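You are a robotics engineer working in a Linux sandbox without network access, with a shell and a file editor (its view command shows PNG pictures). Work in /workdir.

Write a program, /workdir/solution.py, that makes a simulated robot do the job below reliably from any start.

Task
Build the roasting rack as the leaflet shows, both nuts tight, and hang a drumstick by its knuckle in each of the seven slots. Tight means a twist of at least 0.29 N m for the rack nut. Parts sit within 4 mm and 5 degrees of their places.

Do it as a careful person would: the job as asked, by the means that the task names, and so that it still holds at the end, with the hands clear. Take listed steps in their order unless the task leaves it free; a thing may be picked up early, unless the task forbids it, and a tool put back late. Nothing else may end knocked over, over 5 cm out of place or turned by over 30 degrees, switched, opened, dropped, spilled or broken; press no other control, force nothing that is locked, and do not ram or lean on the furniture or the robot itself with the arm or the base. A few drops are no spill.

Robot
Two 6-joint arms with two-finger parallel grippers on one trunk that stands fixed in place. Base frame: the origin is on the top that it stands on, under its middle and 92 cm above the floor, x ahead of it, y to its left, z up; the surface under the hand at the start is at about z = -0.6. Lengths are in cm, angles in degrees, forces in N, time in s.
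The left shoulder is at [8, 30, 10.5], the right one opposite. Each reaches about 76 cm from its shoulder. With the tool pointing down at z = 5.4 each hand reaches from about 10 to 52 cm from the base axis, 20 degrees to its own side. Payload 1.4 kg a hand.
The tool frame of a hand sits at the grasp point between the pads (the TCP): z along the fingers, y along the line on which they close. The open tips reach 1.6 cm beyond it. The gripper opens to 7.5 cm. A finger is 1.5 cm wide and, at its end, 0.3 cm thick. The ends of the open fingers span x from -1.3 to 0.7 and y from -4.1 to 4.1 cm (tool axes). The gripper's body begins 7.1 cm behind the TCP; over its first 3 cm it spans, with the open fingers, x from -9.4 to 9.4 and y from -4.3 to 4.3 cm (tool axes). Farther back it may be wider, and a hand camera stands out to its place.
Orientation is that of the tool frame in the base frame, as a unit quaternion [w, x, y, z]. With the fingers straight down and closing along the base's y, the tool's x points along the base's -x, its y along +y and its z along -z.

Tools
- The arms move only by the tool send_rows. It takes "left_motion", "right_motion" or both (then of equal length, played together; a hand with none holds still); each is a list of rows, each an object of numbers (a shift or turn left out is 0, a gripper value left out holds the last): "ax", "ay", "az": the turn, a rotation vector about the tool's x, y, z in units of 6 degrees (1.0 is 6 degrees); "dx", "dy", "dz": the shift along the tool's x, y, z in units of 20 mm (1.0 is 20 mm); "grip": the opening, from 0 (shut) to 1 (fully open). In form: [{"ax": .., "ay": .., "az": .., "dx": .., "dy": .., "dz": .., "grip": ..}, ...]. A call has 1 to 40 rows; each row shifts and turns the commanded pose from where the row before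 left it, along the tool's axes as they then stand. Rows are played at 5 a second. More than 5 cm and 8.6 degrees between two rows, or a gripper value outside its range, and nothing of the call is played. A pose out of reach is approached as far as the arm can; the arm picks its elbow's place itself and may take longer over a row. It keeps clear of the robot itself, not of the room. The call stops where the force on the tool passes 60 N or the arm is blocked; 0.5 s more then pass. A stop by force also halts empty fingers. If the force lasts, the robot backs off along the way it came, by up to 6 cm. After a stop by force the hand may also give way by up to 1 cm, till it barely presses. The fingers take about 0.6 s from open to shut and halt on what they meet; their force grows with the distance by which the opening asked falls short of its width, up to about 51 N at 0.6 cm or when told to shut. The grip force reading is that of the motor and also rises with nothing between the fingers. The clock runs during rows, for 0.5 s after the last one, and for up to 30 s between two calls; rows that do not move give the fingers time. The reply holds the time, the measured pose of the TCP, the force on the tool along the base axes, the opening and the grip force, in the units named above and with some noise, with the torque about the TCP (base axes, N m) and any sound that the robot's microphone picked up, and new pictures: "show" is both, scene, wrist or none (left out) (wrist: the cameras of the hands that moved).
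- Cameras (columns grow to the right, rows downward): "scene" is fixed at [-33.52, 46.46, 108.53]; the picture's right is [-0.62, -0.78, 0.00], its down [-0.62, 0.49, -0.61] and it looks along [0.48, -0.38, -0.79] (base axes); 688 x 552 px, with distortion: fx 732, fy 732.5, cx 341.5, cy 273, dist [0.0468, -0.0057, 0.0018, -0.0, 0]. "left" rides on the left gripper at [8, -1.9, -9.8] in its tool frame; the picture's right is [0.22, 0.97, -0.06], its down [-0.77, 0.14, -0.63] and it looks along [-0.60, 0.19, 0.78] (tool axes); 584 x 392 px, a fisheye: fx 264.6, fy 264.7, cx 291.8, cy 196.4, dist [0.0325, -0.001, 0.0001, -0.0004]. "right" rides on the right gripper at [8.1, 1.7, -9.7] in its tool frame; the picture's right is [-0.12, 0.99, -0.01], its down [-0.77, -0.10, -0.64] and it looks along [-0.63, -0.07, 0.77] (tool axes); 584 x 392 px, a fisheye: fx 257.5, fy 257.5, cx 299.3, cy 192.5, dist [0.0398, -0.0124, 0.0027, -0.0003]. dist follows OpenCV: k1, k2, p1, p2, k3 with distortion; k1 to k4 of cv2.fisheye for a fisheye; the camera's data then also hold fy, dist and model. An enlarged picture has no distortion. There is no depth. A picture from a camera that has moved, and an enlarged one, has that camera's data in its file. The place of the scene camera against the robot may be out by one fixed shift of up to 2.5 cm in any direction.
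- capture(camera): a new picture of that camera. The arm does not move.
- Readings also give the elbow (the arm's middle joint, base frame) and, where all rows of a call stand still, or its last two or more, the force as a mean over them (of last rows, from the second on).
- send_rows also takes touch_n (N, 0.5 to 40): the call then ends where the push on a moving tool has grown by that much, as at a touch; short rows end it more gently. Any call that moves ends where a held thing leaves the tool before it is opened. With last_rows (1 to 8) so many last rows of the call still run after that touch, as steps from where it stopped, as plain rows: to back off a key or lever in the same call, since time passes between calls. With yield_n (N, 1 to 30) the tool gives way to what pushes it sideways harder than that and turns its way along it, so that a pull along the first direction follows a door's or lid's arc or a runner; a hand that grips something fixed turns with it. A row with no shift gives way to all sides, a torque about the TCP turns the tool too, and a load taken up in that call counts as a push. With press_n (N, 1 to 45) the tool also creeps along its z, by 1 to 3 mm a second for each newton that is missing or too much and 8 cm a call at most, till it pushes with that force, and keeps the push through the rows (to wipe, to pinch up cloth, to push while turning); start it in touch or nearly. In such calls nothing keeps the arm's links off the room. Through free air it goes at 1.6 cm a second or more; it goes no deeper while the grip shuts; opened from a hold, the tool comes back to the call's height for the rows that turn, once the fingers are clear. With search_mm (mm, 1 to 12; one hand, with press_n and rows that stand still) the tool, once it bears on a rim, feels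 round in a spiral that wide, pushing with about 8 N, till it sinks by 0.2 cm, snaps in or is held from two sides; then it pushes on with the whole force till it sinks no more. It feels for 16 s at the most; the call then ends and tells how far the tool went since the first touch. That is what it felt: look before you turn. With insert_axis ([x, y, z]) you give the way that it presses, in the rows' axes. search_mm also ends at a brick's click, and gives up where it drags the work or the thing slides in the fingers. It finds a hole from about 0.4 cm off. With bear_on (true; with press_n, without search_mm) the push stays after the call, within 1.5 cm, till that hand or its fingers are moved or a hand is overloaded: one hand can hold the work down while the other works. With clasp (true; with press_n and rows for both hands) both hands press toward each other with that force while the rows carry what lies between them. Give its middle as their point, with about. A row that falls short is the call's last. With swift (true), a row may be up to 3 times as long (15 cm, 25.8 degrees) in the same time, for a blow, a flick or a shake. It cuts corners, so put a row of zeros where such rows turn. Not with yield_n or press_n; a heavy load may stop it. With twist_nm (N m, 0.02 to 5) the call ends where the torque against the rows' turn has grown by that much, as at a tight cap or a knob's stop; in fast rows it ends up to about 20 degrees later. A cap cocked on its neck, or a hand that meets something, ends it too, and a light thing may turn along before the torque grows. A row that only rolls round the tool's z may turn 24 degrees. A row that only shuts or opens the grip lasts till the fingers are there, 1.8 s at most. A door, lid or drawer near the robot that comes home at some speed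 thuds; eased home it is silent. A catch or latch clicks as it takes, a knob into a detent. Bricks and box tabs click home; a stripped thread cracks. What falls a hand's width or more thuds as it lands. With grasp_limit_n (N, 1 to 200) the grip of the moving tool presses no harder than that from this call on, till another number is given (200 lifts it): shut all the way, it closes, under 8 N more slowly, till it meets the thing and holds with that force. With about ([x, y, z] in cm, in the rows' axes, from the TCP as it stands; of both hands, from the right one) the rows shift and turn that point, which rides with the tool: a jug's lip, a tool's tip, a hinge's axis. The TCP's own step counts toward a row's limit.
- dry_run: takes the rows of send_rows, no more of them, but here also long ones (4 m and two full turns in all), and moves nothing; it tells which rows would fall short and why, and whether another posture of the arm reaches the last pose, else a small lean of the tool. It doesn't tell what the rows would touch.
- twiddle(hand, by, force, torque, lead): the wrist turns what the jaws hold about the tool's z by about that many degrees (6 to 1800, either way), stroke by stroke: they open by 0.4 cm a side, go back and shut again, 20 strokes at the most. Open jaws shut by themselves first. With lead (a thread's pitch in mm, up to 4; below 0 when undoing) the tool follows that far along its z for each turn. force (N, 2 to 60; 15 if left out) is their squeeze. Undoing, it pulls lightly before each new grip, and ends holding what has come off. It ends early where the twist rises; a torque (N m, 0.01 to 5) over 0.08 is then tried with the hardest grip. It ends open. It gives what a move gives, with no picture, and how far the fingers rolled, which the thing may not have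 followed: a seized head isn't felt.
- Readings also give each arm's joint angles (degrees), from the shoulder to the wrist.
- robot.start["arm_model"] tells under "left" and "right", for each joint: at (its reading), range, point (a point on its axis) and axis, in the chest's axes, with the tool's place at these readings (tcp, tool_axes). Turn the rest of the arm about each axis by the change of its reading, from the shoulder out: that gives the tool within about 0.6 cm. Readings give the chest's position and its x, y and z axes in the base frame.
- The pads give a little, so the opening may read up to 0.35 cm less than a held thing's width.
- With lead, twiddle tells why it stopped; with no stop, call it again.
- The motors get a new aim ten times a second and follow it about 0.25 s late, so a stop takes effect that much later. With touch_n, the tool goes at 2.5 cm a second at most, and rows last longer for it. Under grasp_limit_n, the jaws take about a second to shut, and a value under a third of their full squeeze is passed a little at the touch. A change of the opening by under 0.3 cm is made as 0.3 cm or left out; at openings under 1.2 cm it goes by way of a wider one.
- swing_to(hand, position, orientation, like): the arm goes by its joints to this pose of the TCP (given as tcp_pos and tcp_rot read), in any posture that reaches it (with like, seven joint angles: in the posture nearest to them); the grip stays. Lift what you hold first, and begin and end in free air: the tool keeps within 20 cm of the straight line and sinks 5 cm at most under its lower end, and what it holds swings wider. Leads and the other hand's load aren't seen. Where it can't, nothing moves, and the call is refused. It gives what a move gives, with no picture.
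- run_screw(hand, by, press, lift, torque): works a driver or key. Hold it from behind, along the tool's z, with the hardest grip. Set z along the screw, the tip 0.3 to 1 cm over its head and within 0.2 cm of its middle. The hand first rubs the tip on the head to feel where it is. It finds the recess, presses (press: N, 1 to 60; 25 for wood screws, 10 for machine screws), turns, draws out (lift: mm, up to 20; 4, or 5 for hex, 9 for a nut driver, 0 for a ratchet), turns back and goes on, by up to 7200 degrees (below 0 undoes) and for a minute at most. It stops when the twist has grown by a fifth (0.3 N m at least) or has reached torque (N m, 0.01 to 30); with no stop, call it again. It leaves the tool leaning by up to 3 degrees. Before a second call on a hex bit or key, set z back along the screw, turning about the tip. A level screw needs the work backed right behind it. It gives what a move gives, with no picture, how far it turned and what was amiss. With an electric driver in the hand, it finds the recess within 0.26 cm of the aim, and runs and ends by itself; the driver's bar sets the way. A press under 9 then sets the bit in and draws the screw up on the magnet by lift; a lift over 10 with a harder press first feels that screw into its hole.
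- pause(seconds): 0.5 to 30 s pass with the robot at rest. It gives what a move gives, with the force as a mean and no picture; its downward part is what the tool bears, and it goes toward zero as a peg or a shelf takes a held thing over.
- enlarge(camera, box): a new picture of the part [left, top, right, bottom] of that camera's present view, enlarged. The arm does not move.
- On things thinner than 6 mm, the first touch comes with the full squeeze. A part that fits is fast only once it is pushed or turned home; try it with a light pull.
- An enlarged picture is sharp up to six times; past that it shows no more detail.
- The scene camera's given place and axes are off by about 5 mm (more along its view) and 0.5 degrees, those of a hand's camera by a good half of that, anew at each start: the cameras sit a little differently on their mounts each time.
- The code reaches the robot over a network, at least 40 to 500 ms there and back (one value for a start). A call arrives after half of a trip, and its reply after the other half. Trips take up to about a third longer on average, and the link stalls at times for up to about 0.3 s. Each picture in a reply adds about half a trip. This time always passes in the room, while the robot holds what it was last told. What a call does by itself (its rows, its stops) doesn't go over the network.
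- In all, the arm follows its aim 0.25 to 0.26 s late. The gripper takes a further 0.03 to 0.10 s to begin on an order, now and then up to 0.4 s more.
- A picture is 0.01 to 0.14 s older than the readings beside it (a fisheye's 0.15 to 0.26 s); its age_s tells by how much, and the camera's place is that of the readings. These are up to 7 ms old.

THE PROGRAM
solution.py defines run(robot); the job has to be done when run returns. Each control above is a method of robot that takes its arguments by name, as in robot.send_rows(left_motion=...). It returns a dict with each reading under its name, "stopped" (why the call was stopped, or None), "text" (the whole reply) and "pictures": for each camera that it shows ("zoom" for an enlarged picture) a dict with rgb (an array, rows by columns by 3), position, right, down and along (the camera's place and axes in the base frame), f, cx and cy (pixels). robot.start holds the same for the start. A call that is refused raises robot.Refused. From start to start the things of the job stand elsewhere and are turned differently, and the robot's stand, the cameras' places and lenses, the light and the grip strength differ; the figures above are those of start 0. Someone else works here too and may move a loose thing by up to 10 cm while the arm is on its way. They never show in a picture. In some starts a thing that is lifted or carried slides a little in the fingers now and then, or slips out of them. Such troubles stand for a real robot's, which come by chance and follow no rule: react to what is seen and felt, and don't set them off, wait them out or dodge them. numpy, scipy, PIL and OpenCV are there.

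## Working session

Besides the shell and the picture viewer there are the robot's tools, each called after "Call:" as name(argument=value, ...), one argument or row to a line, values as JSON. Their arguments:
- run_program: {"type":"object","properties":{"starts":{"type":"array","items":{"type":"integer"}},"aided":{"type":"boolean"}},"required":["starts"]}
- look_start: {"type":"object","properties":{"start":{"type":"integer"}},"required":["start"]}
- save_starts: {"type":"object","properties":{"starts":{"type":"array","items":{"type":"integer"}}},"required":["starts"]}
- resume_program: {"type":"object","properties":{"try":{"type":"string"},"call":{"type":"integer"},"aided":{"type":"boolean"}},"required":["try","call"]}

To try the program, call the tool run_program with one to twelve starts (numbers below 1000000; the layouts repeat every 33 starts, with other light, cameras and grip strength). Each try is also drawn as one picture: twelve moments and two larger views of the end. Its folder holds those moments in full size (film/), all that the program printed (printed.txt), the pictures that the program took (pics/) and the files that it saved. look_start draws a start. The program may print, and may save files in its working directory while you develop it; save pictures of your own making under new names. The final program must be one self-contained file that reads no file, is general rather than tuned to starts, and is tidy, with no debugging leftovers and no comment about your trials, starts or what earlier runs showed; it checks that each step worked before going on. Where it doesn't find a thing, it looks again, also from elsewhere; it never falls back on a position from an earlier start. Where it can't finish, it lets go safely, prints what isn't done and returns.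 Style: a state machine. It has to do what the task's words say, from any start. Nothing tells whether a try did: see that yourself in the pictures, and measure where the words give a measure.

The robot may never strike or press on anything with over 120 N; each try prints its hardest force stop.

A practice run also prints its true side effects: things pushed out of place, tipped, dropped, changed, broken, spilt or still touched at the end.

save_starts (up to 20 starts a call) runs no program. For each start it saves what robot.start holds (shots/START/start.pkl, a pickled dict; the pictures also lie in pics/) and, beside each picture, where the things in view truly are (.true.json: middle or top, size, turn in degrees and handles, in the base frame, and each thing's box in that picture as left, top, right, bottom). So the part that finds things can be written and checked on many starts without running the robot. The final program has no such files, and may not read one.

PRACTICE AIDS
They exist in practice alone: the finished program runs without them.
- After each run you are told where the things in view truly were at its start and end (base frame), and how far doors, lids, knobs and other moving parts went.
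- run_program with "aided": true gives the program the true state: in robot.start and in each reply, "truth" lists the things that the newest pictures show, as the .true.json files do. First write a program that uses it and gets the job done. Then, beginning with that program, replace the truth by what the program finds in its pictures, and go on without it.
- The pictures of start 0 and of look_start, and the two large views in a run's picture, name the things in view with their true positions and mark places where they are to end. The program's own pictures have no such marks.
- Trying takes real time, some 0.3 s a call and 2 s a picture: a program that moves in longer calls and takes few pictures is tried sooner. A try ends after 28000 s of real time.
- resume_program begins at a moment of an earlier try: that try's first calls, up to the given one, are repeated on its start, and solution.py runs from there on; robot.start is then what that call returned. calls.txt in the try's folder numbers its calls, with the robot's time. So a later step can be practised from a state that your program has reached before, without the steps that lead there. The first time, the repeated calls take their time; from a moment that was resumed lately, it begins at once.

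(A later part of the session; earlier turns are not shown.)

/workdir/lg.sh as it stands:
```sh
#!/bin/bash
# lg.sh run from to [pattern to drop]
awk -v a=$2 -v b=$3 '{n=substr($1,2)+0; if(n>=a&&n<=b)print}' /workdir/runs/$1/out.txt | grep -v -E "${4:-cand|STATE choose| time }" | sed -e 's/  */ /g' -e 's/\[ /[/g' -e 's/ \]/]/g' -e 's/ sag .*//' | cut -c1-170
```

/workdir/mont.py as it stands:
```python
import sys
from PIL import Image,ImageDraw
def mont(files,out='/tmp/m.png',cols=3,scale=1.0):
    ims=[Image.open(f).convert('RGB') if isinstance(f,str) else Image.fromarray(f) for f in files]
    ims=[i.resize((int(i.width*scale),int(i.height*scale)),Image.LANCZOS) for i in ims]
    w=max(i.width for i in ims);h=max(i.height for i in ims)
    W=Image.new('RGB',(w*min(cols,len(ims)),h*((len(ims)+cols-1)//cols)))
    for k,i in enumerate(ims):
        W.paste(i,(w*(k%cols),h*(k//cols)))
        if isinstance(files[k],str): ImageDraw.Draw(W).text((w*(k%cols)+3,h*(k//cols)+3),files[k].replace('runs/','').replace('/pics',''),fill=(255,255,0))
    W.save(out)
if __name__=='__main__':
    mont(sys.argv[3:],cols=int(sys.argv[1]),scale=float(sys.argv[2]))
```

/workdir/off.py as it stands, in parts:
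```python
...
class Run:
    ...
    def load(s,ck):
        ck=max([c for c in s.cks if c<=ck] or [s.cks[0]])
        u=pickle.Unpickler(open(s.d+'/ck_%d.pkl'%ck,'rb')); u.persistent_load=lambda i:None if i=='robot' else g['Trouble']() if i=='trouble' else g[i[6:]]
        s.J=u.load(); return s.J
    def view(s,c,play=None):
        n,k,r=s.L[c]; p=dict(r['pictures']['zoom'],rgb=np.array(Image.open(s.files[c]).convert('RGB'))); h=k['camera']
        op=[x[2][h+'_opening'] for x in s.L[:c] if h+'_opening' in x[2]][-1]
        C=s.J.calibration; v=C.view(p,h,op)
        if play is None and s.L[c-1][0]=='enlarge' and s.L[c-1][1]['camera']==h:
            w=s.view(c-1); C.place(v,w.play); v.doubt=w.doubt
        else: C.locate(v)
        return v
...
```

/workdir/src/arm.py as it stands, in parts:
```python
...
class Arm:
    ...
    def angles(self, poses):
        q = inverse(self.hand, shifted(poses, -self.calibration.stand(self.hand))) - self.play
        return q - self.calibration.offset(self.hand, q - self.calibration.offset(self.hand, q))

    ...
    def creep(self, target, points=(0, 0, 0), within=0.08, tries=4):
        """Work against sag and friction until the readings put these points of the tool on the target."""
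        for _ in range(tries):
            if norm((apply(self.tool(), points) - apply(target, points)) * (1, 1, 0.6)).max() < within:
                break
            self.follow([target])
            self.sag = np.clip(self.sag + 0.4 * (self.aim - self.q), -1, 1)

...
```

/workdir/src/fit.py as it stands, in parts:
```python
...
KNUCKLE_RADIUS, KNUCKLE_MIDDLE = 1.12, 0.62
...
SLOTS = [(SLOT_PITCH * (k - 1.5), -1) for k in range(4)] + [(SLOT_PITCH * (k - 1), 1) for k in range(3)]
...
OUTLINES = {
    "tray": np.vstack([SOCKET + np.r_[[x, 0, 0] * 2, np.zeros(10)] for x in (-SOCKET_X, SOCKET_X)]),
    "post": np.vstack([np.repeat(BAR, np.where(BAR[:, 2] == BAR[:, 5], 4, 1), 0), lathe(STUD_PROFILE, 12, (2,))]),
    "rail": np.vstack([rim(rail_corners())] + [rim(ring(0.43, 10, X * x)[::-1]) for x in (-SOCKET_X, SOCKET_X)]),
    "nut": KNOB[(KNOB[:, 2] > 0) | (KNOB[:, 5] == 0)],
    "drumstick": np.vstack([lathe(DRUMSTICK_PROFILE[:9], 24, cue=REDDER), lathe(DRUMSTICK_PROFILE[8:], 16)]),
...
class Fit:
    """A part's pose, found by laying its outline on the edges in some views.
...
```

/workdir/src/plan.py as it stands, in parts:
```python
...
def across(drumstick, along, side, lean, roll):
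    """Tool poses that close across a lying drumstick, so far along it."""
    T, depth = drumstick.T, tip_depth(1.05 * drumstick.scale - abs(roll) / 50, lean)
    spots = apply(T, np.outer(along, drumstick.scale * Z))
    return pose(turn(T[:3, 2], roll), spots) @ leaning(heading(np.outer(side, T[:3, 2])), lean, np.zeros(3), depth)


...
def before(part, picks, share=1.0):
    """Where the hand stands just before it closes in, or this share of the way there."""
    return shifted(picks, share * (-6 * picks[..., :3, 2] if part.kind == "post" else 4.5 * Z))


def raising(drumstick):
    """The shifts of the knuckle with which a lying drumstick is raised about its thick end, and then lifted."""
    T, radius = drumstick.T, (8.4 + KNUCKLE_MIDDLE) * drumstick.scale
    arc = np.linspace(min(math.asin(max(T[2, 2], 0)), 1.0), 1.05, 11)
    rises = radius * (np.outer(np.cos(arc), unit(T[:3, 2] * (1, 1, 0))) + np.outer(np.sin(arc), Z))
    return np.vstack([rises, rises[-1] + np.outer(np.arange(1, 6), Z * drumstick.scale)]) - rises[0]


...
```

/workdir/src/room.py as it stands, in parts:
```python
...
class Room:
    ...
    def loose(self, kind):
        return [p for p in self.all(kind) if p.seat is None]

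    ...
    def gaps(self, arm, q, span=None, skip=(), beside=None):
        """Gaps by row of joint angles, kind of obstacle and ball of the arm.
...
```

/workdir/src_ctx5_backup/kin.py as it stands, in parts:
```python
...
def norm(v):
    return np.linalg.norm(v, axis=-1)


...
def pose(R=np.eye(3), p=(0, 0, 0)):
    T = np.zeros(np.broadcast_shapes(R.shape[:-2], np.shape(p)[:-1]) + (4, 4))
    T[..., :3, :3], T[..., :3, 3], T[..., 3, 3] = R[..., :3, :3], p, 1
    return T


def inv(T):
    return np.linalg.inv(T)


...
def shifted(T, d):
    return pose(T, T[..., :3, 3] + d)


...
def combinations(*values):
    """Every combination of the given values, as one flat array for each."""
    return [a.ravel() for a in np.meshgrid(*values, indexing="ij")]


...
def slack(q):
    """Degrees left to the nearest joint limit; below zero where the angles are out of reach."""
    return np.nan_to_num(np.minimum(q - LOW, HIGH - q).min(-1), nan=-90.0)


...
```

```bash
cd /workdir && cat > a_.py <<'E'
from off import *
R=Run('026_start41',1005); J=R.J; room=J.room
print(R.cks[-14:],[(p.kind,p.T[:3,3]) for p in room.missing])
R.load(940); J=R.J; room=J.room
part=min(room.loose('drumstick'),key=lambda p:p.T[0,3]); print(part.T[:3,3],J.scale)
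arm=J.arms[1]
side, lean, roll = combinations((1, -1), range(-30, 41, 10), (0, -8, 8,-16,16))
picks = across(part, KNUCKLE_MIDDLE, side, lean, roll)
for k in range(len(picks)):
    st=[before(part,picks[k],s) for s in (0,1)]+[shifted(picks[k],s) for s in raising(part)[6::3]]
    q=arm.angles(np.array(st))
    if slack(q[0])<0: continue
    G=room.gaps(arm,np.nan_to_num(q),4.2*J.scale,[part])
    print(side[k],lean[k],roll[k],q[0].round(),slack(q).round(),G[0].min(1),G[0].argmin(1),G[1:].min((1,2)))
import matplotlib; matplotlib.use('Agg'); import matplotlib.pyplot as plt
E
python a_.py 2>&1 | cut -c1-200
```

```text
[895, 946, 983, 990, 994, 1005, 1008, 1012, 1023, 1034, 1045, 1056, 1067, 1078] [('drumstick', array([ 14.6 , -38.48,   1.96]))]
[ 14.67 -38.5    2.01] 0.9937941232724167
1 -30 0 [-74.   8. 134.  63.  15. -22.] [25. 14. 12.  7.  1. -6.] [ 5.   -4.44  0.25 53.85  2.66] [ 0 46  0 39 36] [-4.44 -4.   -2.74 -0.97  0.59]
1 -30 -8 [-69.  11. 131.  66.  10. -29.] [22. 11. 10.  5. -1. -8.] [ 5.   -4.2   0.1  54.33  3.85] [ 0 45  0 39 19] [-4.   -4.   -2.9  -1.16  0.73]
1 -30 8 [-79.   6. 136.  62.  19. -15.] [24. 15. 13.  8.  2. -5.] [ 5.   -4.2   0.1  53.53  1.  ] [ 0 45  1 39 36] [-4.13 -4.   -3.45 -1.2   0.42]
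1 -30 -16 [-65.  15. 127.  69.   6. -35.] [ 19.   8.   7.   3.  -3. -10.] [ 5.   -4.4  -0.04 54.94  4.11] [ 0 46  0 39 19] [-4.4  -4.   -2.7  -1.4   0.66]
1 -30 16 [-84.   5. 137.  61.  24.  -7.] [23. 15. 14.  8.  2. -5.] [ 5.   -4.5  -0.04 53.46 -0.72] [ 0 46  1 39 36] [-4.5  -4.   -3.49 -1.54  0.17]
1 -20 0 [-71.  -2. 138.  59.  12. -27.] [22. 17. 15.  9.  3. -4.] [ 5.   -3.89  0.22 50.64  2.65] [ 0 47  0 40 25] [-3.89 -2.26 -0.34  0.04  0.96]
1 -20 -8 [-65.   1. 135.  62.   7. -33.] [25. 14. 12.  7.  1. -6.] [ 5.   -4.    0.07 51.75  3.01] [ 0 47  0 40 25] [-4.   -2.41  0.12  0.32  0.96]
1 -20 8 [-76.  -5. 141.  57.  17. -20.] [19. 18. 16. 10.  4. -3.] [ 5.   -4.    0.07 49.67  1.23] [ 0 47  1 40 36] [-4.   -2.7  -0.76 -0.3   0.78]
1 -20 -16 [-61.   6. 131.  66.   2. -39.] [22. 11.  9.  4. -2. -9.] [ 5.   -3.47 -0.07 52.79  3.52] [ 0 47  0 39 19] [-3.47 -1.97  0.34  0.38  0.85]
1 -20 16 [-83.  -7. 143.  56.  23. -12.] [17. 19. 17. 11.  4. -3.] [ 5.   -4.   -0.07 49.11 -0.54] [ 0 47  1 40 36] [-4.   -3.26 -1.14 -0.69  0.45]
1 -10 0 [-66. -13. 143.  56.   7. -32.] [17. 20. 17. 11.  5. -1.] [ 5.   -1.25  0.17 47.2   1.74] [ 0 47  0 40 25] [-0.8   0.1  -0.68 -0.02  1.06]
1 -10 -8 [-60.  -8. 139.  59.   2. -39.] [21. 17. 15.  9.  3. -4.] [ 5.   -1.3   0.02 48.99  2.14] [ 0 47  0 40 25] [-1.    0.63 -0.15  0.11  1.02]
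1 -10 8 [-73. -17. 146.  54.  14. -25.] [14. 22. 19. 13.  7.  0.] [ 5.   -1.68  0.02 45.45  1.46] [ 0 47  1 40 25] [-1.04 -0.28 -1.17 -0.37  1.07]
1 -10 -16 [-55.  -2. 135.  63.  -2. -44.] [25. 14. 11.  6. -0. -7.] [ 5.   -0.75 -0.12 50.54  2.71] [ 0 47  0 40 25] [-0.67  1.13  0.22  0.22  0.96]
1 -10 16 [-81. -20. 148.  53.  20. -18.] [12. 20. 19. 13.  7.  1.] [ 5.   -2.27 -0.12 44.34 -0.01] [ 0 47  1 40 36] [-1.64 -0.83 -1.59 -0.82  0.69]
1 0 0 [-60. -23. 147.  53.   2. -39.] [13. 22. 20. 13.  7.  1.] [ 5.    1.93  0.1  43.69  0.92] [ 0 47  0 40 25] [ 0.69 -0.39 -1.06 -0.27  0.88]
1 0 -8 [-54. -16. 143.  56.  -4. -45.] [17. 20. 16. 10.  4. -3.] [ 5.    1.99 -0.04 46.26  1.33] [ 0 47  0 40 25] [ 1.27  0.15 -0.42 -0.07  0.96]
1 0 8 [-68. -29. 150.  51.   9. -32.] [10. 19. 14. 10.  9.  3.] [ 5.    1.57 -0.04 41.24  0.58] [ 0 47  1 40 25] [ 0.09 -1.05 -1.59 -0.56  1.01]
1 0 -16 [-48.  -9. 139.  60.  -8. -50.] [21. 16. 13.  7.  0. -6.] [ 5.    2.54 -0.18 48.88  1.92] [ 0 47  0 40 25] [1.83 0.81 0.04 0.03 0.98]
1 0 16 [-77. -33. 153.  50.  16. -24.] [ 7. 15. 10.  5.  4.  4.] [ 5.    0.64 -0.18 39.33 -0.05] [ 0 37  1 40 37] [-0.42 -1.68 -2.08 -1.06  0.83]
1 10 0 [-51. -32. 150.  52.  -6. -47.] [10. 16. 13. 11.  7.  1.] [ 5.    1.86  0.17 41.54  0.11] [ 0 25  2 40 25] [-0.04 -0.95 -1.32 -0.4   0.83]
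1 10 -8 [-45. -24. 146.  55. -11. -53.] [14. 21. 17. 10.  3. -3.] [ 5.    2.51  0.02 44.5   0.55] [ 0 25  2 40 25] [ 0.75 -0.24 -0.57 -0.09  1.02]
1 10 8 [-59. -40. 154.  51.   1. -41.] [6. 9. 5. 3. 4. 4.] [ 5.    1.31  0.02 38.33 -0.31] [ 0 25  3 40 25] [-0.73 -1.74 -1.94 -0.76  0.85]
1 10 -16 [-40. -15. 142.  59. -15. -57.] [18. 17. 13.  6. -0. -7.] [ 5.    3.3  -0.12 47.28  1.18] [ 0 25  2 40 25] [ 1.38  0.45 -0.05  0.06  1.11]
1 10 16 [-70. -47. 157.  51.  10. -33.] [ 3.  3. -1. -5. -4. -1.] [ 5.    0.19 -0.12 35.23 -0.54] [ 0 38  3 40 25] [-1.36 -2.49 -2.52 -1.32  0.83]
1 20 0 [-39. -39. 153.  53. -16. -58.] [ 7.  9.  8.  9.  4. -2.] [ 5.    1.1   0.22 41.82 -0.56] [ 0 25  2 40 25] [-0.74 -1.5  -1.54 -0.47  0.92]
1 20 -8 [-34. -29. 149.  56. -20. -63.] [11. 18. 15.  7.  1. -6.] [ 5.    1.86  0.07 44.54 -0.13] [ 0 25  2 40 25] [ 0.08 -0.59 -0.76 -0.05  1.12]
1 20 -16 [-30. -19. 144.  60. -22. -66.] [16. 16. 12.  4. -2. -9.] [ 5.    2.63 -0.07 46.98  0.5 ] [ 0 25  2 40 25] [ 0.94  0.1  -0.16  0.16  1.21]
1 30 0 [-24. -42. 155.  56. -27. -73.] [ 5.  7.  8.  5. -2. -8.] [ 3.97  0.58  0.25 44.78 -0.98] [36 25  2 40 25] [-1.34 -1.97 -1.66 -0.51  1.08]
1 30 -8 [-21. -31. 151.  58. -29. -76.] [  9.  17.  12.   3.  -4. -10.] [ 3.91  1.16  0.1  46.36 -0.63] [36 25  2 40 25] [-0.56 -1.07 -0.96  0.02  1.28]
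1 30 -16 [-19. -21. 146.  62. -30. -77.] [ 14.  14.   9.   1.  -6. -12.] [ 3.91  1.93 -0.04 47.88 -0.07] [36 25  2 40 25] [ 0.3  -0.24 -0.3   0.34  1.29]
1 40 0 [ -7. -38. 156.  61. -38. -93.] [  4.  10.   7.  -2.  -9. -15.] [ 2.97 -0.03  0.27 48.77 -1.29] [36 25  2 40 31] [-1.77 -2.33 -1.93 -1.82  0.43]
1 40 -8 [ -7. -28. 152.  63. -38. -92.] [  8.  13.   6.  -2.  -9. -16.] [ 2.85  0.58  0.12 48.9  -0.9 ] [36 25  2 40 25] [-1.12 -1.55 -1.2  -1.92  0.52]
1 40 8 [ -5. -48. 159.  63. -39. -96.] [  1.   2.   6. -10. -15. -17.] [ 3.02 -0.63  0.12 49.41 -2.23] [36 25  3 41 31] [-2.39 -3.   -2.57 -1.91  0.15]
1 40 -16 [ -7. -18. 148.  65. -37. -91.] [ 12.  11.   5.  -3. -10. -17.] [ 2.69  1.16 -0.02 49.1  -0.48] [36 25  2 43 25] [-0.35 -0.76 -0.66 -1.99  0.45]
-1 -30 0 [ 16. -24. 159.  57. -25.  61.] [ 1. 10. 13.  7.  1. -6.] [ 1.14 -0.86  0.25 45.51 -2.11] [47 22  1 45 27] [-2.96 -3.22 -2.41 -1.38 -0.32]
-1 -30 -8 [ 13. -17. 155.  59. -23.  66.] [ 5. 13. 12.  6. -1. -8.] [ 1.44 -0.41  0.1  45.45 -1.68] [47 22  1 45 27] [-2.9  -2.78 -2.03 -1.1  -0.11]
-1 -30 -16 [ 11. -10. 152.  61. -21.  71.] [  8.  13.  10.   4.  -3. -10.] [ 2.15  0.14 -0.04 45.48 -1.02] [47 22  1 44 27] [-2.75 -2.21 -1.66 -0.84 -0.03]
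-1 -20 0 [  4. -34. 158.  59. -18.  76.] [ 2. 11. 13.  8.  2. -4.] [ 5.   -1.    0.22 48.01 -2.51] [ 0 22  1 45 27] [-3.42 -3.22 -2.3  -1.11  0.28]
-1 -20 -8 [  2. -25. 154.  60. -16.  80.] [ 6. 15. 12.  6.  0. -7.] [ 5.   -0.41  0.07 47.98 -1.77] [ 0 22  1 45 27] [-3.06 -2.51 -1.88 -0.69  0.53]
-1 -20 -16 [  1. -16. 150.  62. -15.  82.] [10. 13. 10.  4. -2. -9.] [ 5.    0.28 -0.07 47.87 -1.26] [ 0 22  1 44 20] [-2.5  -1.89 -1.34 -0.34  0.66]
-1 -10 0 [-12. -39. 156.  60.  -8.  93.] [ 4.  9. 10.  9.  3. -3.] [ 5.   -0.77  0.17 47.67 -2.45] [ 0 22  1 40 27] [-3.5  -3.   -2.27 -0.81  0.79]
-1 -10 -8 [-11. -29. 152.  61.  -8.  93.] [ 8. 14. 12.  6.  1. -6.] [ 5.   -0.18  0.02 48.13 -2.  ] [ 0 22  1 40 20] [-2.78 -2.2  -1.64 -0.36  0.98]
-1 -10 -16 [-11. -19. 148.  64.  -9.  94.] [12. 12.  9.  4. -2. -9.] [ 5.    0.56 -0.12 48.87 -1.66] [ 0 22  1 40 20] [-1.93 -1.61 -0.97  0.01  1.07]
-1 0 0 [-28. -38. 154.  61.   2. 109.] [ 6.  9.  9.  9.  4. -2.] [ 5.   -0.79  0.1  44.2  -2.71] [ 0 20  3 40 20] [-3.13 -2.62 -2.09 -0.75  0.97]
-1 0 -8 [-25. -28. 150.  63.  -0. 107.] [10. 11. 11.  6.  0. -6.] [ 5.   -0.03 -0.04 46.11 -2.34] [ 0 20  3 40 20] [-2.18 -1.97 -1.33 -0.21  1.13]
-1 0 8 [-33. -49. 157.  61.   5. 113.] [1. 1. 0. 1. 3. 0.] [ 5.   -1.47 -0.04 41.87 -3.31] [ 0 20  2 40 28] [-3.87 -3.47 -2.66 -1.08  0.84]
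-1 0 -16 [-22. -18. 145.  65.  -2. 105.] [13. 10.  8.  3. -3. -9.] [ 5.    0.84 -0.18 47.91 -1.68] [ 0 20  3 40 20] [-1.19 -1.22 -0.63  0.21  1.2 ]
-1 10 -16 [-33. -14. 142.  68.   5. 115.] [  3.   3.   6.   1.  -5. -11.] [ 5.    0.24 -0.12 47.88 -1.31] [ 0 36  3 40 20] [-0.36 -0.59 -0.28  0.15  1.2 ]
Traceback (most recent call last):
  File "/workdir/a_.py", line 15, in <module>
    import matplotlib; matplotlib.use('Agg'); import matplotlib.pyplot as plt
    ^^^^^^^^^^^^^^^^^
ModuleNotFoundError: No module named 'matplotlib'
```

```bash
cd /workdir && for s in 56 57 58 45; do echo == $s; grep -E "hung|seen drum|held" runs/026_start$s/out.txt | sed -e 's/  */ /g' -e 's/\[ /[/g' -e 's/ \]/]/g' -e 's/drumstick //' | grep -v held | awk '{printf "%s; ", $0} END {print ""}'; done; python jq.py 026_start45 949 976 | cut -c1-170; ./lg.sh 026_start45 949 990 | cut -c1-150
```

```text
== 56
[671] hung (8.7, -1) [0.07 -1.8 0.]; [704] hung (2.9, -1) [0.02 -1.78 0.]; [741] hung (-8.7, -1) [-0.15 -1.97 0.1]; [787] hung (-2.9, -1) [0.16 -2.23 0.14]; [831] hung (5.8, 1) [0.04 2.17 0.01]; [885] hung (-5.8, 1) [-0.18 1.89 0.08]; [944] hung (0.0, 1) [-0.06 2.04 0.14]; [957] seen (-2.9, -1) [-2.94 -1.74 0.01]; [957] seen (8.7, -1) [8.7 -1.92 0.03]; [957] seen (-5.8, 1) [-5.89 1.86 -0.03]; [957] seen (0.0, 1) [-0.05 2.24 -0.06]; [957] seen (5.8, 1) [5.82 2.23 -0.12]; [957] seen (-8.7, -1) [-8.82 -1.91 0.03]; [957] seen (2.9, -1) [2.88 -1.75 0.01]; [975] hung (0.0, 1) [-0.12 1.94 0.1]; [987] seen (-2.9, -1) [-2.93 -1.74 0.1]; [987] seen (8.7, -1) [8.64 -1.95 0.1]; [987] seen (-5.8, 1) [-5.86 1.85 0.]; [987] seen (0.0, 1) [-0.04 2. 0.]; [987] seen (5.8, 1) [5.78 2.16 -0.05]; [987] seen (-8.7, -1) [-8.74 -1.92 0.11]; [987] seen (2.9, -1) [2.88 -1.74 0.04]; [1008] hung (5.8, 1) [-0.06 1.98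 0.]; [1022] seen (-2.9, -1) [-2.97 -1.72 0.02]; [1022] seen (8.7, -1) [8.69 -1.94 0.13]; [1022] seen (-5.8, 1) [-5.92 1.9 -0.09]; [1022] seen (0.0, 1) [-0.06 2.04 -0.07]; [1022] seen (5.8, 1) [5.79 2.05 -0.07]; [1022] seen (-8.7, -1) [-8.85 -1.92 0.14]; [1022] seen (2.9, -1) [2.91 -1.74 0.03]; 
== 57
[724] hung (8.7, -1) [0.08 -1.68 -0.]; [761] hung (-2.9, -1) [-0.02 -1.91 0.]; [796] hung (2.9, -1) [0.02 -1.85 0.08]; [830] hung (-8.7, -1) [0.01 -2.27 0.01]; [872] hung (-5.8, 1) [-0.03 2.01 0.01]; [905] hung (5.8, 1) [-0.1 2.09 -0.]; [956] hung (0.0, 1) [0.06 1.77 -0.]; [970] seen (-5.8, 1) [-5.77 1.84 -0.11]; [970] seen (8.7, -1) [8.74 -2.24 0.01]; [970] seen (2.9, -1) [2.91 -2.04 -0.01]; [970] seen (5.8, 1) [5.79 1.89 -0.06]; [970] seen (0.0, 1) [-0.03 1.77 -0.12]; [970] seen (-2.9, -1) [-2.89 -2.13 -0.08]; [970] seen (-8.7, -1) [-8.74 -2.31 -0.09]; [991] hung (8.7, -1) [0.06 -1.83 0.05]; [1005] seen (-5.8, 1) [-5.85 1.81 -0.15]; [1005] seen (8.7, -1) [8.77 -1.88 0.06]; [1005] seen (2.9, -1) [2.91 -2.01 0.09]; [1005] seen (5.8, 1) [5.8 1.91 -0.09]; [1005] seen (0.0, 1) [-0.06 1.83 -0.33]; [1005] seen (-2.9, -1) [-2.92 -2.12 0.03]; [1005] seen (-8.7, -1) [-8.76 -2.31 0.06]; [1023] hung (-8.7, -1) [0.01 -1.81 0.]; [1037] seen (-5.8, 1) [-5.78 1.83 -0.25]; [1037] seen (8.7, -1) [8.78 -1.91 -0.02]; [1037] seen (2.9, -1) [2.9 -2.01 -0.05]; [1037] seen (5.8, 1) [5.8 1.89 -0.1]; [1037] seen (0.0, 1) [-0.04 1.78 -0.14]; [1037] seen (-2.9, -1) [-2.91 -2.14 0.02]; [1037] seen (-8.7, -1) [-8.66 -1.87 -0.07]; 
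== 58
[791] hung (-8.7, -1) [-0.07 -1.68 -0.]; [826] hung (8.7, -1) [0.08 -1.65 -0.01]; [862] hung (-2.9, -1) [0.15 -1.5 -0.]; [896] hung (2.9, -1) [-0.15 -1.6 -0.]; [932] hung (-5.8, 1) [-0.1 1.81 0.]; [960] hung (5.8, 1) [0.11 2.05 0.]; [1017] hung (0.0, 1) [0.13 1.95 0.02]; [1030] seen (-5.8, 1) [-5.8 1.78 -0.07]; [1030] seen (2.9, -1) [2.84 -2. 0.12]; [1030] seen (8.7, -1) [8.64 -2.32 0.06]; [1030] seen (5.8, 1) [5.78 2.09 -0.01]; [1030] seen (-2.9, -1) [-2.91 -2.19 0.04]; [1030] seen (-8.7, -1) [-8.73 -2.42 -0.01]; [1030] seen (0.0, 1) [-0. 2.01 0.09]; [1048] hung (8.7, -1) [-0.05 -1.81 0.]; [1061] seen (-5.8, 1) [-5.66 1.77 -0.04]; [1061] seen (2.9, -1) [2.98 -2.05 0.13]; [1061] seen (8.7, -1) [8.77 -1.97 0.14]; [1061] seen (5.8, 1) [5.91 2.07 -0.05]; [1061] seen (-2.9, -1) [-2.78 -2.21 0.09]; [1061] seen (-8.7, -1) [-8.58 -2.46 0.07]; [1061] seen (0.0, 1) [0.14 2.01 0.04]; [1079] hung (-2.9, -1) [0.08 -1.97 0.]; [1092] seen (-5.8, 1) [-5.72 1.76 -0.]; [1092] seen (2.9, -1) [2.91 -2.02 0.11]; [1092] seen (8.7, -1) [8.7 -1.92 0.07]; [1092] seen (5.8, 1) [5.81 2.05 -0.03]; [1092] seen (-2.9, -1) [-2.83 -2.02 -0.]; [1092] seen (-8.7, -1) [-8.65 -2.58 0.13]; [1092] seen (0.0, 1) [0.08 2.01 -0.]; [1108] hung (-8.7, -1) [0.05 -1.68 0.]; [1122] seen (-5.8, 1) [-5.78 1.75 -0.03]; [1122] seen (2.9, -1) [2.87 -2.04 0.15]; [1122] seen (8.7, -1) [8.6 -1.94 0.11]; [1122] seen (5.8, 1) [5.78 2.05 -0.04]; [1122] seen (-2.9, -1) [-2.91 -2.02 0.05]; [1122] seen (-8.7, -1) [-8.7 -1.76 0.07]; [1122] seen (0.0, 1) [0.01 2. 0.02]; 
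== 45
[701] hung (-2.9, -1) [-0.01 -1.59 -0.]; [731] hung (8.7, -1) [0.02 -2.04 0.01]; [760] hung (-8.7, -1) [-0.09 -1.59 0.]; [801] hung (2.9, -1) [-0.01 -2.12 0.01]; [836] hung (5.8, 1) [0.1 1.81 0.09]; [940] hung (-5.8, 1) [-0.1 2.1 0.01]; [973] hung (0.0, 1) [0.06 2.39 -0.01]; [987] seen (2.9, -1) [2.87 -2.88 0.01]; [987] seen (-5.8, 1) [-5.82 2.16 -0.1]; [987] seen None [8.72 -2.04 0.08]; [987] seen (5.8, 1) [5.83 1.92 -0.06]; [987] seen None [-2.91 -1.59 0.01]; [987] seen None [-8.79 -1.59 0.04]; [987] seen (0.0, 1) [-0.01 2.4 -0.1]; [1082] hung (-8.7, -1) [-0.03 -1.75 -0.]; [1155] hung (-2.9, -1) [-0.15 -1.53 -0.]; 
949 r 1 q 28.9 -9.5 143.5 65.4 -9.3 57.8 | c-q 0.3 0.1 -0.9 0.2 -0.5 0.1 | p 17.4 -31.0 2.7 | F -0 0 0 tz -0.01 op 2.18 G0.0 
950 r 15 q 37.0 -26.2 120.6 87.3 -4.0 47.9 | c-q -0.3 -0.2 -1.2 0.6 0.2 -0.1 | p 17.9 -26.6 14.6 | F 0 0 -2 tz 0.05 op 2.18  
953 r 25 q 75.6 15.3 86.8 87.4 -21.4 105.4 | c-q 0.1 0.8 -1.5 0.5 -0.9 0.4 | p 23.6 -1.7 15.4 | F -0 -2 -2 tz -0.05 op 2.14  
956 r 3 q 78.2 16.2 86.3 87.6 -21.5 103.1 | c-q -0.0 0.9 -1.4 0.7 -0.9 -0.1 | p 22.4 -0.9 15.3 | F -1 -1 -1 tz 0.04 op 2.14  
959 r 1 q 78.1 16.2 86.1 87.7 -21.6 103.4 | c-q -0.2 0.2 -1.5 0.5 -1.0 0.3 | p 22.4 -0.9 15.3 | F -0 -3 -2 tz -0.03 op 2.14  
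960 r 1 q 78.0 16.2 86.1 87.7 -21.7 103.6 | c-q -0.1 0.0 -1.7 0.7 -1.1 0.1 | p 22.6 -0.9 15.4 | F -0 1 -2 tz -0.04 op 2.14  
961 r 1 q 78.0 16.2 86.1 87.7 -21.7 103.6 | c-q 0.1 0.2 -1.9 0.8 -1.3 -0.1 | p 22.6 -0.9 15.4 | F -0 -0 -2 tz -0.04 op 2.14  
962 r 1 q 78.1 16.1 86.2 87.6 -22.1 103.6 | c-q -0.1 0.2 -2.1 1.0 -1.1 -0.1 | p 22.6 -0.9 15.4 | F -0 -2 -3 tz 0.04 op 2.14  
963 r 5 q 81.4 15.4 86.8 87.7 -22.2 100.7 | c-q 0.3 -0.0 -1.0 0.7 -0.4 -0.7 | p 20.9 -0.5 15.7 | F 0 3 0 tz 0.03 op 2.14  
964 r 3 q 81.4 15.9 86.9 87.6 -22.0 100.2 | c-q -0.2 1.5 -2.1 1.2 0.1 -0.5 | p 20.9 -0.5 15.3 | F 0 -1 -0 tz -0.03 op 2.14  
965 r 1 q 81.4 16.1 86.9 87.6 -22.0 100.3 | c-q -0.1 1.3 -2.0 1.2 0.0 -0.5 | p 20.8 -0.5 15.2 | F 0 -1 -1 tz 0.01 op 2.14  
966 r 1 q 81.3 16.4 86.8 87.7 -21.8 100.2 | c-q -0.1 1.3 -2.0 1.2 -0.0 -0.6 | p 20.8 -0.5 15.1 | F 0 -3 -1 tz 0.04 op 2.14  
969 r 1 q 81.5 16.5 86.9 87.7 -21.9 100.1 | c-q -0.2 0.4 -1.0 0.6 -0.4 -0.1 | p 20.7 -0.5 15.0 | F 1 -1 -1 tz 0.04 op 2.14  
970 r 1 q 81.5 16.4 86.9 87.8 -22.0 100.1 | c-q -0.2 0.5 -1.0 0.6 -0.2 -0.2 | p 20.8 -0.5 15.1 | F -1 1 0 tz 0.04 op 3.46 G3.4 
971 r 7 q 82.9 9.8 86.4 87.5 -25.9 102.5 | c-q 0.1 0.3 -2.1 1.2 -0.6 0.2 | p 20.9 -0.5 19.4 | F 1 -0 -0 tz -0.01 op 3.46  
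974 r 29 q -0.1 -19.5 83.8 86.9 -0.6 0.5 | c-q 0.0 0.0 -0.8 -0.2 0.1 -0.7 | p 26.4 -30.2 28.3 | F -0 -0 -0 tz 0.00 op 3.46  
975 l 8 q -51.2 -21.0 93.1 72.4 7.0 56.4 | c-q 0.8 -0.3 0.8 -0.8 -0.3 -0.4 | p 21.1 8.6 27.2 | F 1 0 -0 tz -0.07 op 3.42  
[949] open 0.06 3.30
[952] fit148 drumstick [19.31 -25.59 13.57] d [-0.02 -0.02 -0.01] [0.2 -0.2 0.] sup 0.46 0.26 80 LL
[952] upright -20.29 slant -14.90 tilt 0.29 way 181.59 -20 0.29 2.20 [-0.23 0.04 0.73]
[955] fit149 drumstick [23.97 -0.42 14.67] d [0.03 0.02 -0.13] [-0.82 2.89 -0.] sup 0.40 0.20 82 LL
[955] upright -22.55 slant 0.33 tilt 0.28 way 181.59 -20 0.29 3.70 [-0.2 -0. 0.76]
[955] fit150 rail [19.44 1.2 13.45] d [0.2 0.03 -0.] [-0.03 0.01 0.25] sup 0.93 0.60 41 LL
[958] fit151 knuckle [22.58 0.4 14.26] d [-0.15 -0.01 0.16] [-0.01 -3.19 -0.01] sup 0.86 0.48 28 LL
[958] fit152 rail [19.42 1.2 13.44] d [-0.02 -0. -0.] [-0.04 0.04 0.05] sup 0.88 0.55 49 LL
[968] fit153 knuckle [20.88 0.87 13.99] d [-0.02 -0.01 0.] [0.01 -0.16 0.01] sup 0.93 0.51 28 LL
[968] held 2.14 0.52 [-0.37 -0.03 0.91] at [-0.01 1.6 0.56]
[973] fit154 knuckle [21.61 0.63 13.47] d [0.49 -0.17 -0.] [-0.02 -0.08 -0.] sup 0.94 0.43 32 L
[973] hung (0.0, 1) [0.06 2.39 -0.01]
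[973] STATE check
[987] fit155 rail [19.42 1.21 13.45] d [0. 0.01 0.] [-0.21 -0.86 0.1] sup 0.96 0.64 494 LLLLLLLL
[987] fit156 nut [16.88 -10.05 13.49] d [0.02 0.01 0.02] [0. -0. 0.] sup 0.81 0.42 162 LLLLL
[987] seen nut 12.10 [12.19 0.07 0.05]
[987] fit157 nut [22.01 12.32 13.45] d [0.04 0.03 -0.06] [-0. 0. 0.] sup 0.78 0.46 204 LLLLL
[987] seen nut -12.10 [-12.05 0.03 -0.]
[987] fit158 knuckle [16.15 -0.83 13.38] d [-0.7 0.18 -0.05] [0.23 -0.03 0.] sup 0.80 0.51 192 LLLLL
[987] seen drumstick (2.9, -1) [2.87 -2.88 0.01]
[987] fit159 knuckle [22.65 6.12 13.42] d [0.04 -0.09 -0.08] [0.37 0.26 -0.] sup 0.89 0.54 184 LLLLL
[987] seen drumstick (-5.8, 1) [-5.82 2.16 -0.1]
[987] fit160 knuckle [14.37 -5.31 14.52] d [-1.29 1.1 1.06] [-0.56 0.85 0.] sup 0.46 0.29 156 LLLLL
[987] seen drumstick None [8.72 -2.04 0.08]
[987] fit161 knuckle [19.95 -4.58 13.44] d [0.13 0.04 -0.15] [0.18 0.21 -0.] sup 0.95 0.56 184 LLLLL
[987] seen drumstick (5.8, 1) [5.83 1.92 -0.06]
[987] fit162 knuckle [18.16 4.03 12.98] d [-0.41 -0.2 -0.44] [-0.03 0.06 -0.] sup 0.35 0.19 162 LLLLL
[987] seen drumstick None [-2.91 -1.59 0.01]
[987] fit163 knuckle [19.39 9.41 12.88] d [-0.44 -0.25 -0.57] [-0. 0.02 -0.] sup 0.32 0.18 184 LLLLL
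[987] seen drumstick None [-8.79 -1.59 0.04]
[987] fit164 knuckle [21.63 0.7 13.41] d [0.02 0.06 -0.05] [-0.24 0.17 -0.] sup 0.95 0.61 190 LLLLL
[987] seen drumstick (0.0, 1) [-0.01 2.4 -0.1]
[987] STATE search
```

```bash
cd /workdir && cat > creep.py <<'E'
# creep.py run from to : y of every hung knuckle in each wide view
from off import *
import sys,re
name=sys.argv[1]; R=Run(name); txt=open(R.d+'/out.txt').read()
hung=[(int(m[1]),eval(m[2])) for m in re.finditer(r'\[(\d+)\] hung (\(.*?\))',txt)]
last=None
for c in R.calls:
    if not int(sys.argv[2])<=c<=int(sys.argv[3]) or R.L[c-1][0]=='enlarge': continue
    ck=min([k for k in R.cks if k>=c] or [R.cks[-1]])
    if ck!=last: J=R.load(ck); last=ck
    v=R.view(c)
    if norm(v.eye-J.rail.T[:3,3])>26: continue
    f=Fit(OUTLINES['rail'],[v],J.rail.T,J.scale,pose(p=J.rail.T[:3,3]),(.25,.25,.02,.4,.4,1))
    if f.support<.5 or f.pieces<15: continue
    s=''
    for slot in SLOTS:
        if not any(k<=c+1 and abs(sl[0]-slot[0])<.1 and sl[1]==slot[1] for k,sl in hung): s+='      .'; continue
        g0=f.T@pose(p=np.array([slot[0],slot[1]*2.1,0])*J.scale)
        k=Fit(OUTLINES['knuckle'],[v],g0,J.scale,g0,(.1,.4,.02,1,1,0))
        s+='  %5.2f'%((inv(f.T)@k.T)[1,3]/J.scale) if k.support>.65 and k.pieces>20 else '      ?'
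    print(c,v.hand[0],s,'rail',f.T[:3,3],[sl for k,sl in hung if k==c+1])
E
python creep.py 026_start58 790 1030 & python creep.py 026_start45 700 987 > /tmp/c45.txt; wait; cat /tmp/c45.txt
```

```text
790 l   -1.72      .      .      .      .      .      . rail [19.67 -5.29 13.54] [(-8.7, -1)]
808 r       ?      .      .      .      .      .      . rail [19.48 -5.14 13.53] []
811 r       ?      .      .      .      .      .      . rail [19.27 -5.1  13.53] []
820 r       ?      .      .      .      .      .      . rail [19.43 -5.15 13.52] []
825 r       ?      .      .  -1.84      .      .      . rail [19.64 -5.22 13.52] [(8.7, -1)]
845 l   -1.40      .      .  -1.62      .      .      . rail [19.51 -5.24 13.55] []
848 l   -1.46      .      .  -1.64      .      .      . rail [19.52 -5.25 13.56] []
856 l   -1.67      .      .  -1.85      .      .      . rail [19.73 -5.28 13.54] []
861 l   -1.62  -1.61      .  -1.76      .      .      . rail [19.65 -5.25 13.54] [(-2.9, -1)]
879 r       ?      ?      .  -1.64      .      .      . rail [19.58 -5.19 13.56] []
882 r       ?      ?      .  -1.65      .      .      . rail [19.58 -5.2  13.56] []
890 r   -1.59      ?      .  -1.73      .      .      . rail [19.64 -5.22 13.55] []
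895 r   -1.91  -1.84  -1.70  -2.06      .      .      . rail [19.64 -5.2  13.55] [(2.9, -1)]
916 l   -2.04  -1.94  -1.78      ?      .      .      . rail [19.69 -5.27 13.52] []
919 l   -2.04  -1.94  -1.76      ?      .      .      . rail [19.67 -5.27 13.52] []
926 l   -1.98  -1.91  -1.74      ?      .      .      . rail [19.64 -5.29 13.52] []
931 l   -2.28  -2.15  -2.01      ?   1.83      .      . rail [19.67 -5.28 13.53] [(-5.8, 1)]
944 r       ?      ?      ?  -2.36      ?      .      . rail [19.71 -5.22 13.52] []
947 r       ?      ?  -1.97  -2.24   1.86      .      . rail [19.61 -5.22 13.53] []
954 r       ?  -2.00  -1.87  -2.15   1.85      .      . rail [19.58 -5.23 13.52] []
959 r       ?  -2.11  -1.95  -2.26   1.84      .   2.06 rail [19.67 -5.19 13.52] [(5.8, 1)]
973 r       ?      ?      ?      ?      ?      .      ? rail [19.7  -5.4  13.52] []
1000 r       ?      ?      ?  -2.39      ?      .      ? rail [19.71 -5.18 13.51] []
1003 r   -2.26  -2.17  -2.10      ?   1.78      .   2.02 rail [19.71 -5.24 13.52] []
1006 r   -2.22  -2.18  -2.07  -2.28   1.78      .   2.01 rail [19.68 -5.22 13.51] []
1011 r   -2.19  -2.15  -2.03  -2.31      ?      .   2.03 rail [19.64 -5.25 13.51] []
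1016 r   -2.38  -2.18  -2.04  -2.34   1.80   2.04   2.02 rail [19.68 -5.27 13.51] [(0.0, 1)]
1022 r   -2.46  -2.21  -1.98  -2.32   1.75   2.09   2.12 rail [19.7  -5.25 13.54] []
1025 r   -2.38  -2.18  -2.01  -2.34   1.79   2.02   2.03 rail [19.67 -5.26 13.53] []
1029 l   -2.49  -2.23  -2.11  -2.39   1.76   2.04   2.08 rail [19.73 -5.22 13.54] []
700 l       .  -1.63      .      .      .      .      . rail [19.31  1.23 13.46] [(-2.9, -1)]
714 r       .  -1.69      .      .      .      .      . rail [19.38  1.16 13.48] []
717 r       .  -1.71      .      .      .      .      . rail [19.38  1.15 13.49] []
725 r       .      ?      .      .      .      .      . rail [19.4   1.1  13.49] []
730 r       .  -1.73      .  -1.98      .      .      . rail [19.35  1.18 13.49] [(8.7, -1)]
746 l       .  -1.49      .      ?      .      .      . rail [19.17  1.25 13.46] []
749 l       .  -1.50      .      ?      .      .      . rail [19.18  1.24 13.46] []
754 l       .  -1.69      .      ?      .      .      . rail [19.3   1.21 13.46] []
759 l   -1.71  -1.55      .      ?      .      .      . rail [19.21  1.23 13.46] [(-8.7, -1)]
782 r   -1.85  -1.71      .  -1.93      .      .      . rail [19.34  1.26 13.46] []
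785 r   -1.83  -1.68      .  -1.99      .      .      . rail [19.33  1.2  13.47] []
795 r       ?      ?      .  -2.39      .      .      . rail [19.35  1.2  13.47] []
800 r       ?  -2.50  -2.15  -2.97      .      .      . rail [19.31  1.2  13.47] [(2.9, -1)]
820 r       ?  -2.55  -2.09  -2.96      .      .      . rail [19.25  1.27 13.44] []
823 r       ?  -2.45  -2.00  -2.91      .      .      . rail [19.21  1.28 13.44] []
830 r       ?  -2.47  -2.00  -2.90      .      .      . rail [19.15  1.27 13.44] []
835 r   -3.02      ?  -2.88      ?      .      .   1.90 rail [19.26  1.27 13.45] [(5.8, 1)]
851 l   -3.19      ?      ?      ?      .      .      ? rail [19.29  1.2  13.44] []
854 l       ?      ?      ?      ?      .      .      ? rail [19.3   1.24 13.45] []
857 l   -3.19      ?      ?      ?      .      .      ? rail [19.3   1.21 13.44] []
860 l   -2.97      ?      ?      ?      .      .      ? rail [19.29  1.22 13.45] []
863 l   -3.02      ?      ?      ?      .      .      ? rail [19.22  1.23 13.45] []
866 l       ?      ?      ?      ?      .      .      ? rail [19.27  1.34 13.45] []
869 l   -3.18      ?      ?      ?      .      .      ? rail [19.3   1.21 13.43] []
873 l       ?      ?      ?      ?      .      .      ? rail [19.3   1.27 13.44] []
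876 l   -3.00      ?      ?      ?      .      .      ? rail [19.23  1.24 13.46] []
879 l       ?      ?      ?      ?      .      .      ? rail [19.29  1.23 13.45] []
882 l   -3.02      ?      ?      ?      .      .      ? rail [19.23  1.23 13.45] []
885 l   -2.79      ?      ?      ?      .      .      ? rail [19.21  1.27 13.45] []
888 l   -3.04      ?      ?      ?      .      .      ? rail [19.24  1.24 13.45] []
891 l       ?      ?      ?      ?      .      .      ? rail [19.34  1.21 13.45] []
894 l   -3.06      ?      ?      ?      .      .      ? rail [19.28  1.24 13.45] []
897 l   -3.07      ?      ?      ?      .      .      ? rail [19.3   1.21 13.44] []
923 l   -3.20      ?      ?      ?      .      .      ? rail [19.31  1.18 13.46] []
926 l   -3.20      ?      ?      ?      .      .      ? rail [19.24  1.18 13.45] []
934 l   -3.18      ?      ?      ?      .      .      ? rail [19.37  1.22 13.45] []
939 l   -3.18      ?      ?      ?   2.07      .   1.82 rail [19.37  1.19 13.45] [(-5.8, 1)]
954 r       ?      ?      ?      ?   2.05      .      ? rail [19.42  1.21 13.44] []
957 r       ?      ?      ?      ?   2.10      .   1.87 rail [19.39  1.19 13.44] []
967 r   -3.16      ?      ?      ?   2.12      .   1.86 rail [19.38  1.17 13.44] []
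972 r       ?      ?  -2.94      ?   2.16   2.36   1.94 rail [19.44  1.15 13.44] [(0.0, 1)]
976 l       ?      ?  -2.90      ?   2.12   2.35   1.96 rail [19.39  1.2  13.44] []
979 l       ?      ?  -2.97      ?   2.15   2.38   1.94 rail [19.43  1.19 13.45] []
982 l       ?      ?  -2.86      ?   2.21   2.35   1.96 rail [19.4   1.24 13.45] []
986 r       ?      ?  -2.93      ?   2.17   2.37   1.95 rail [19.46  1.2  13.45] []
```

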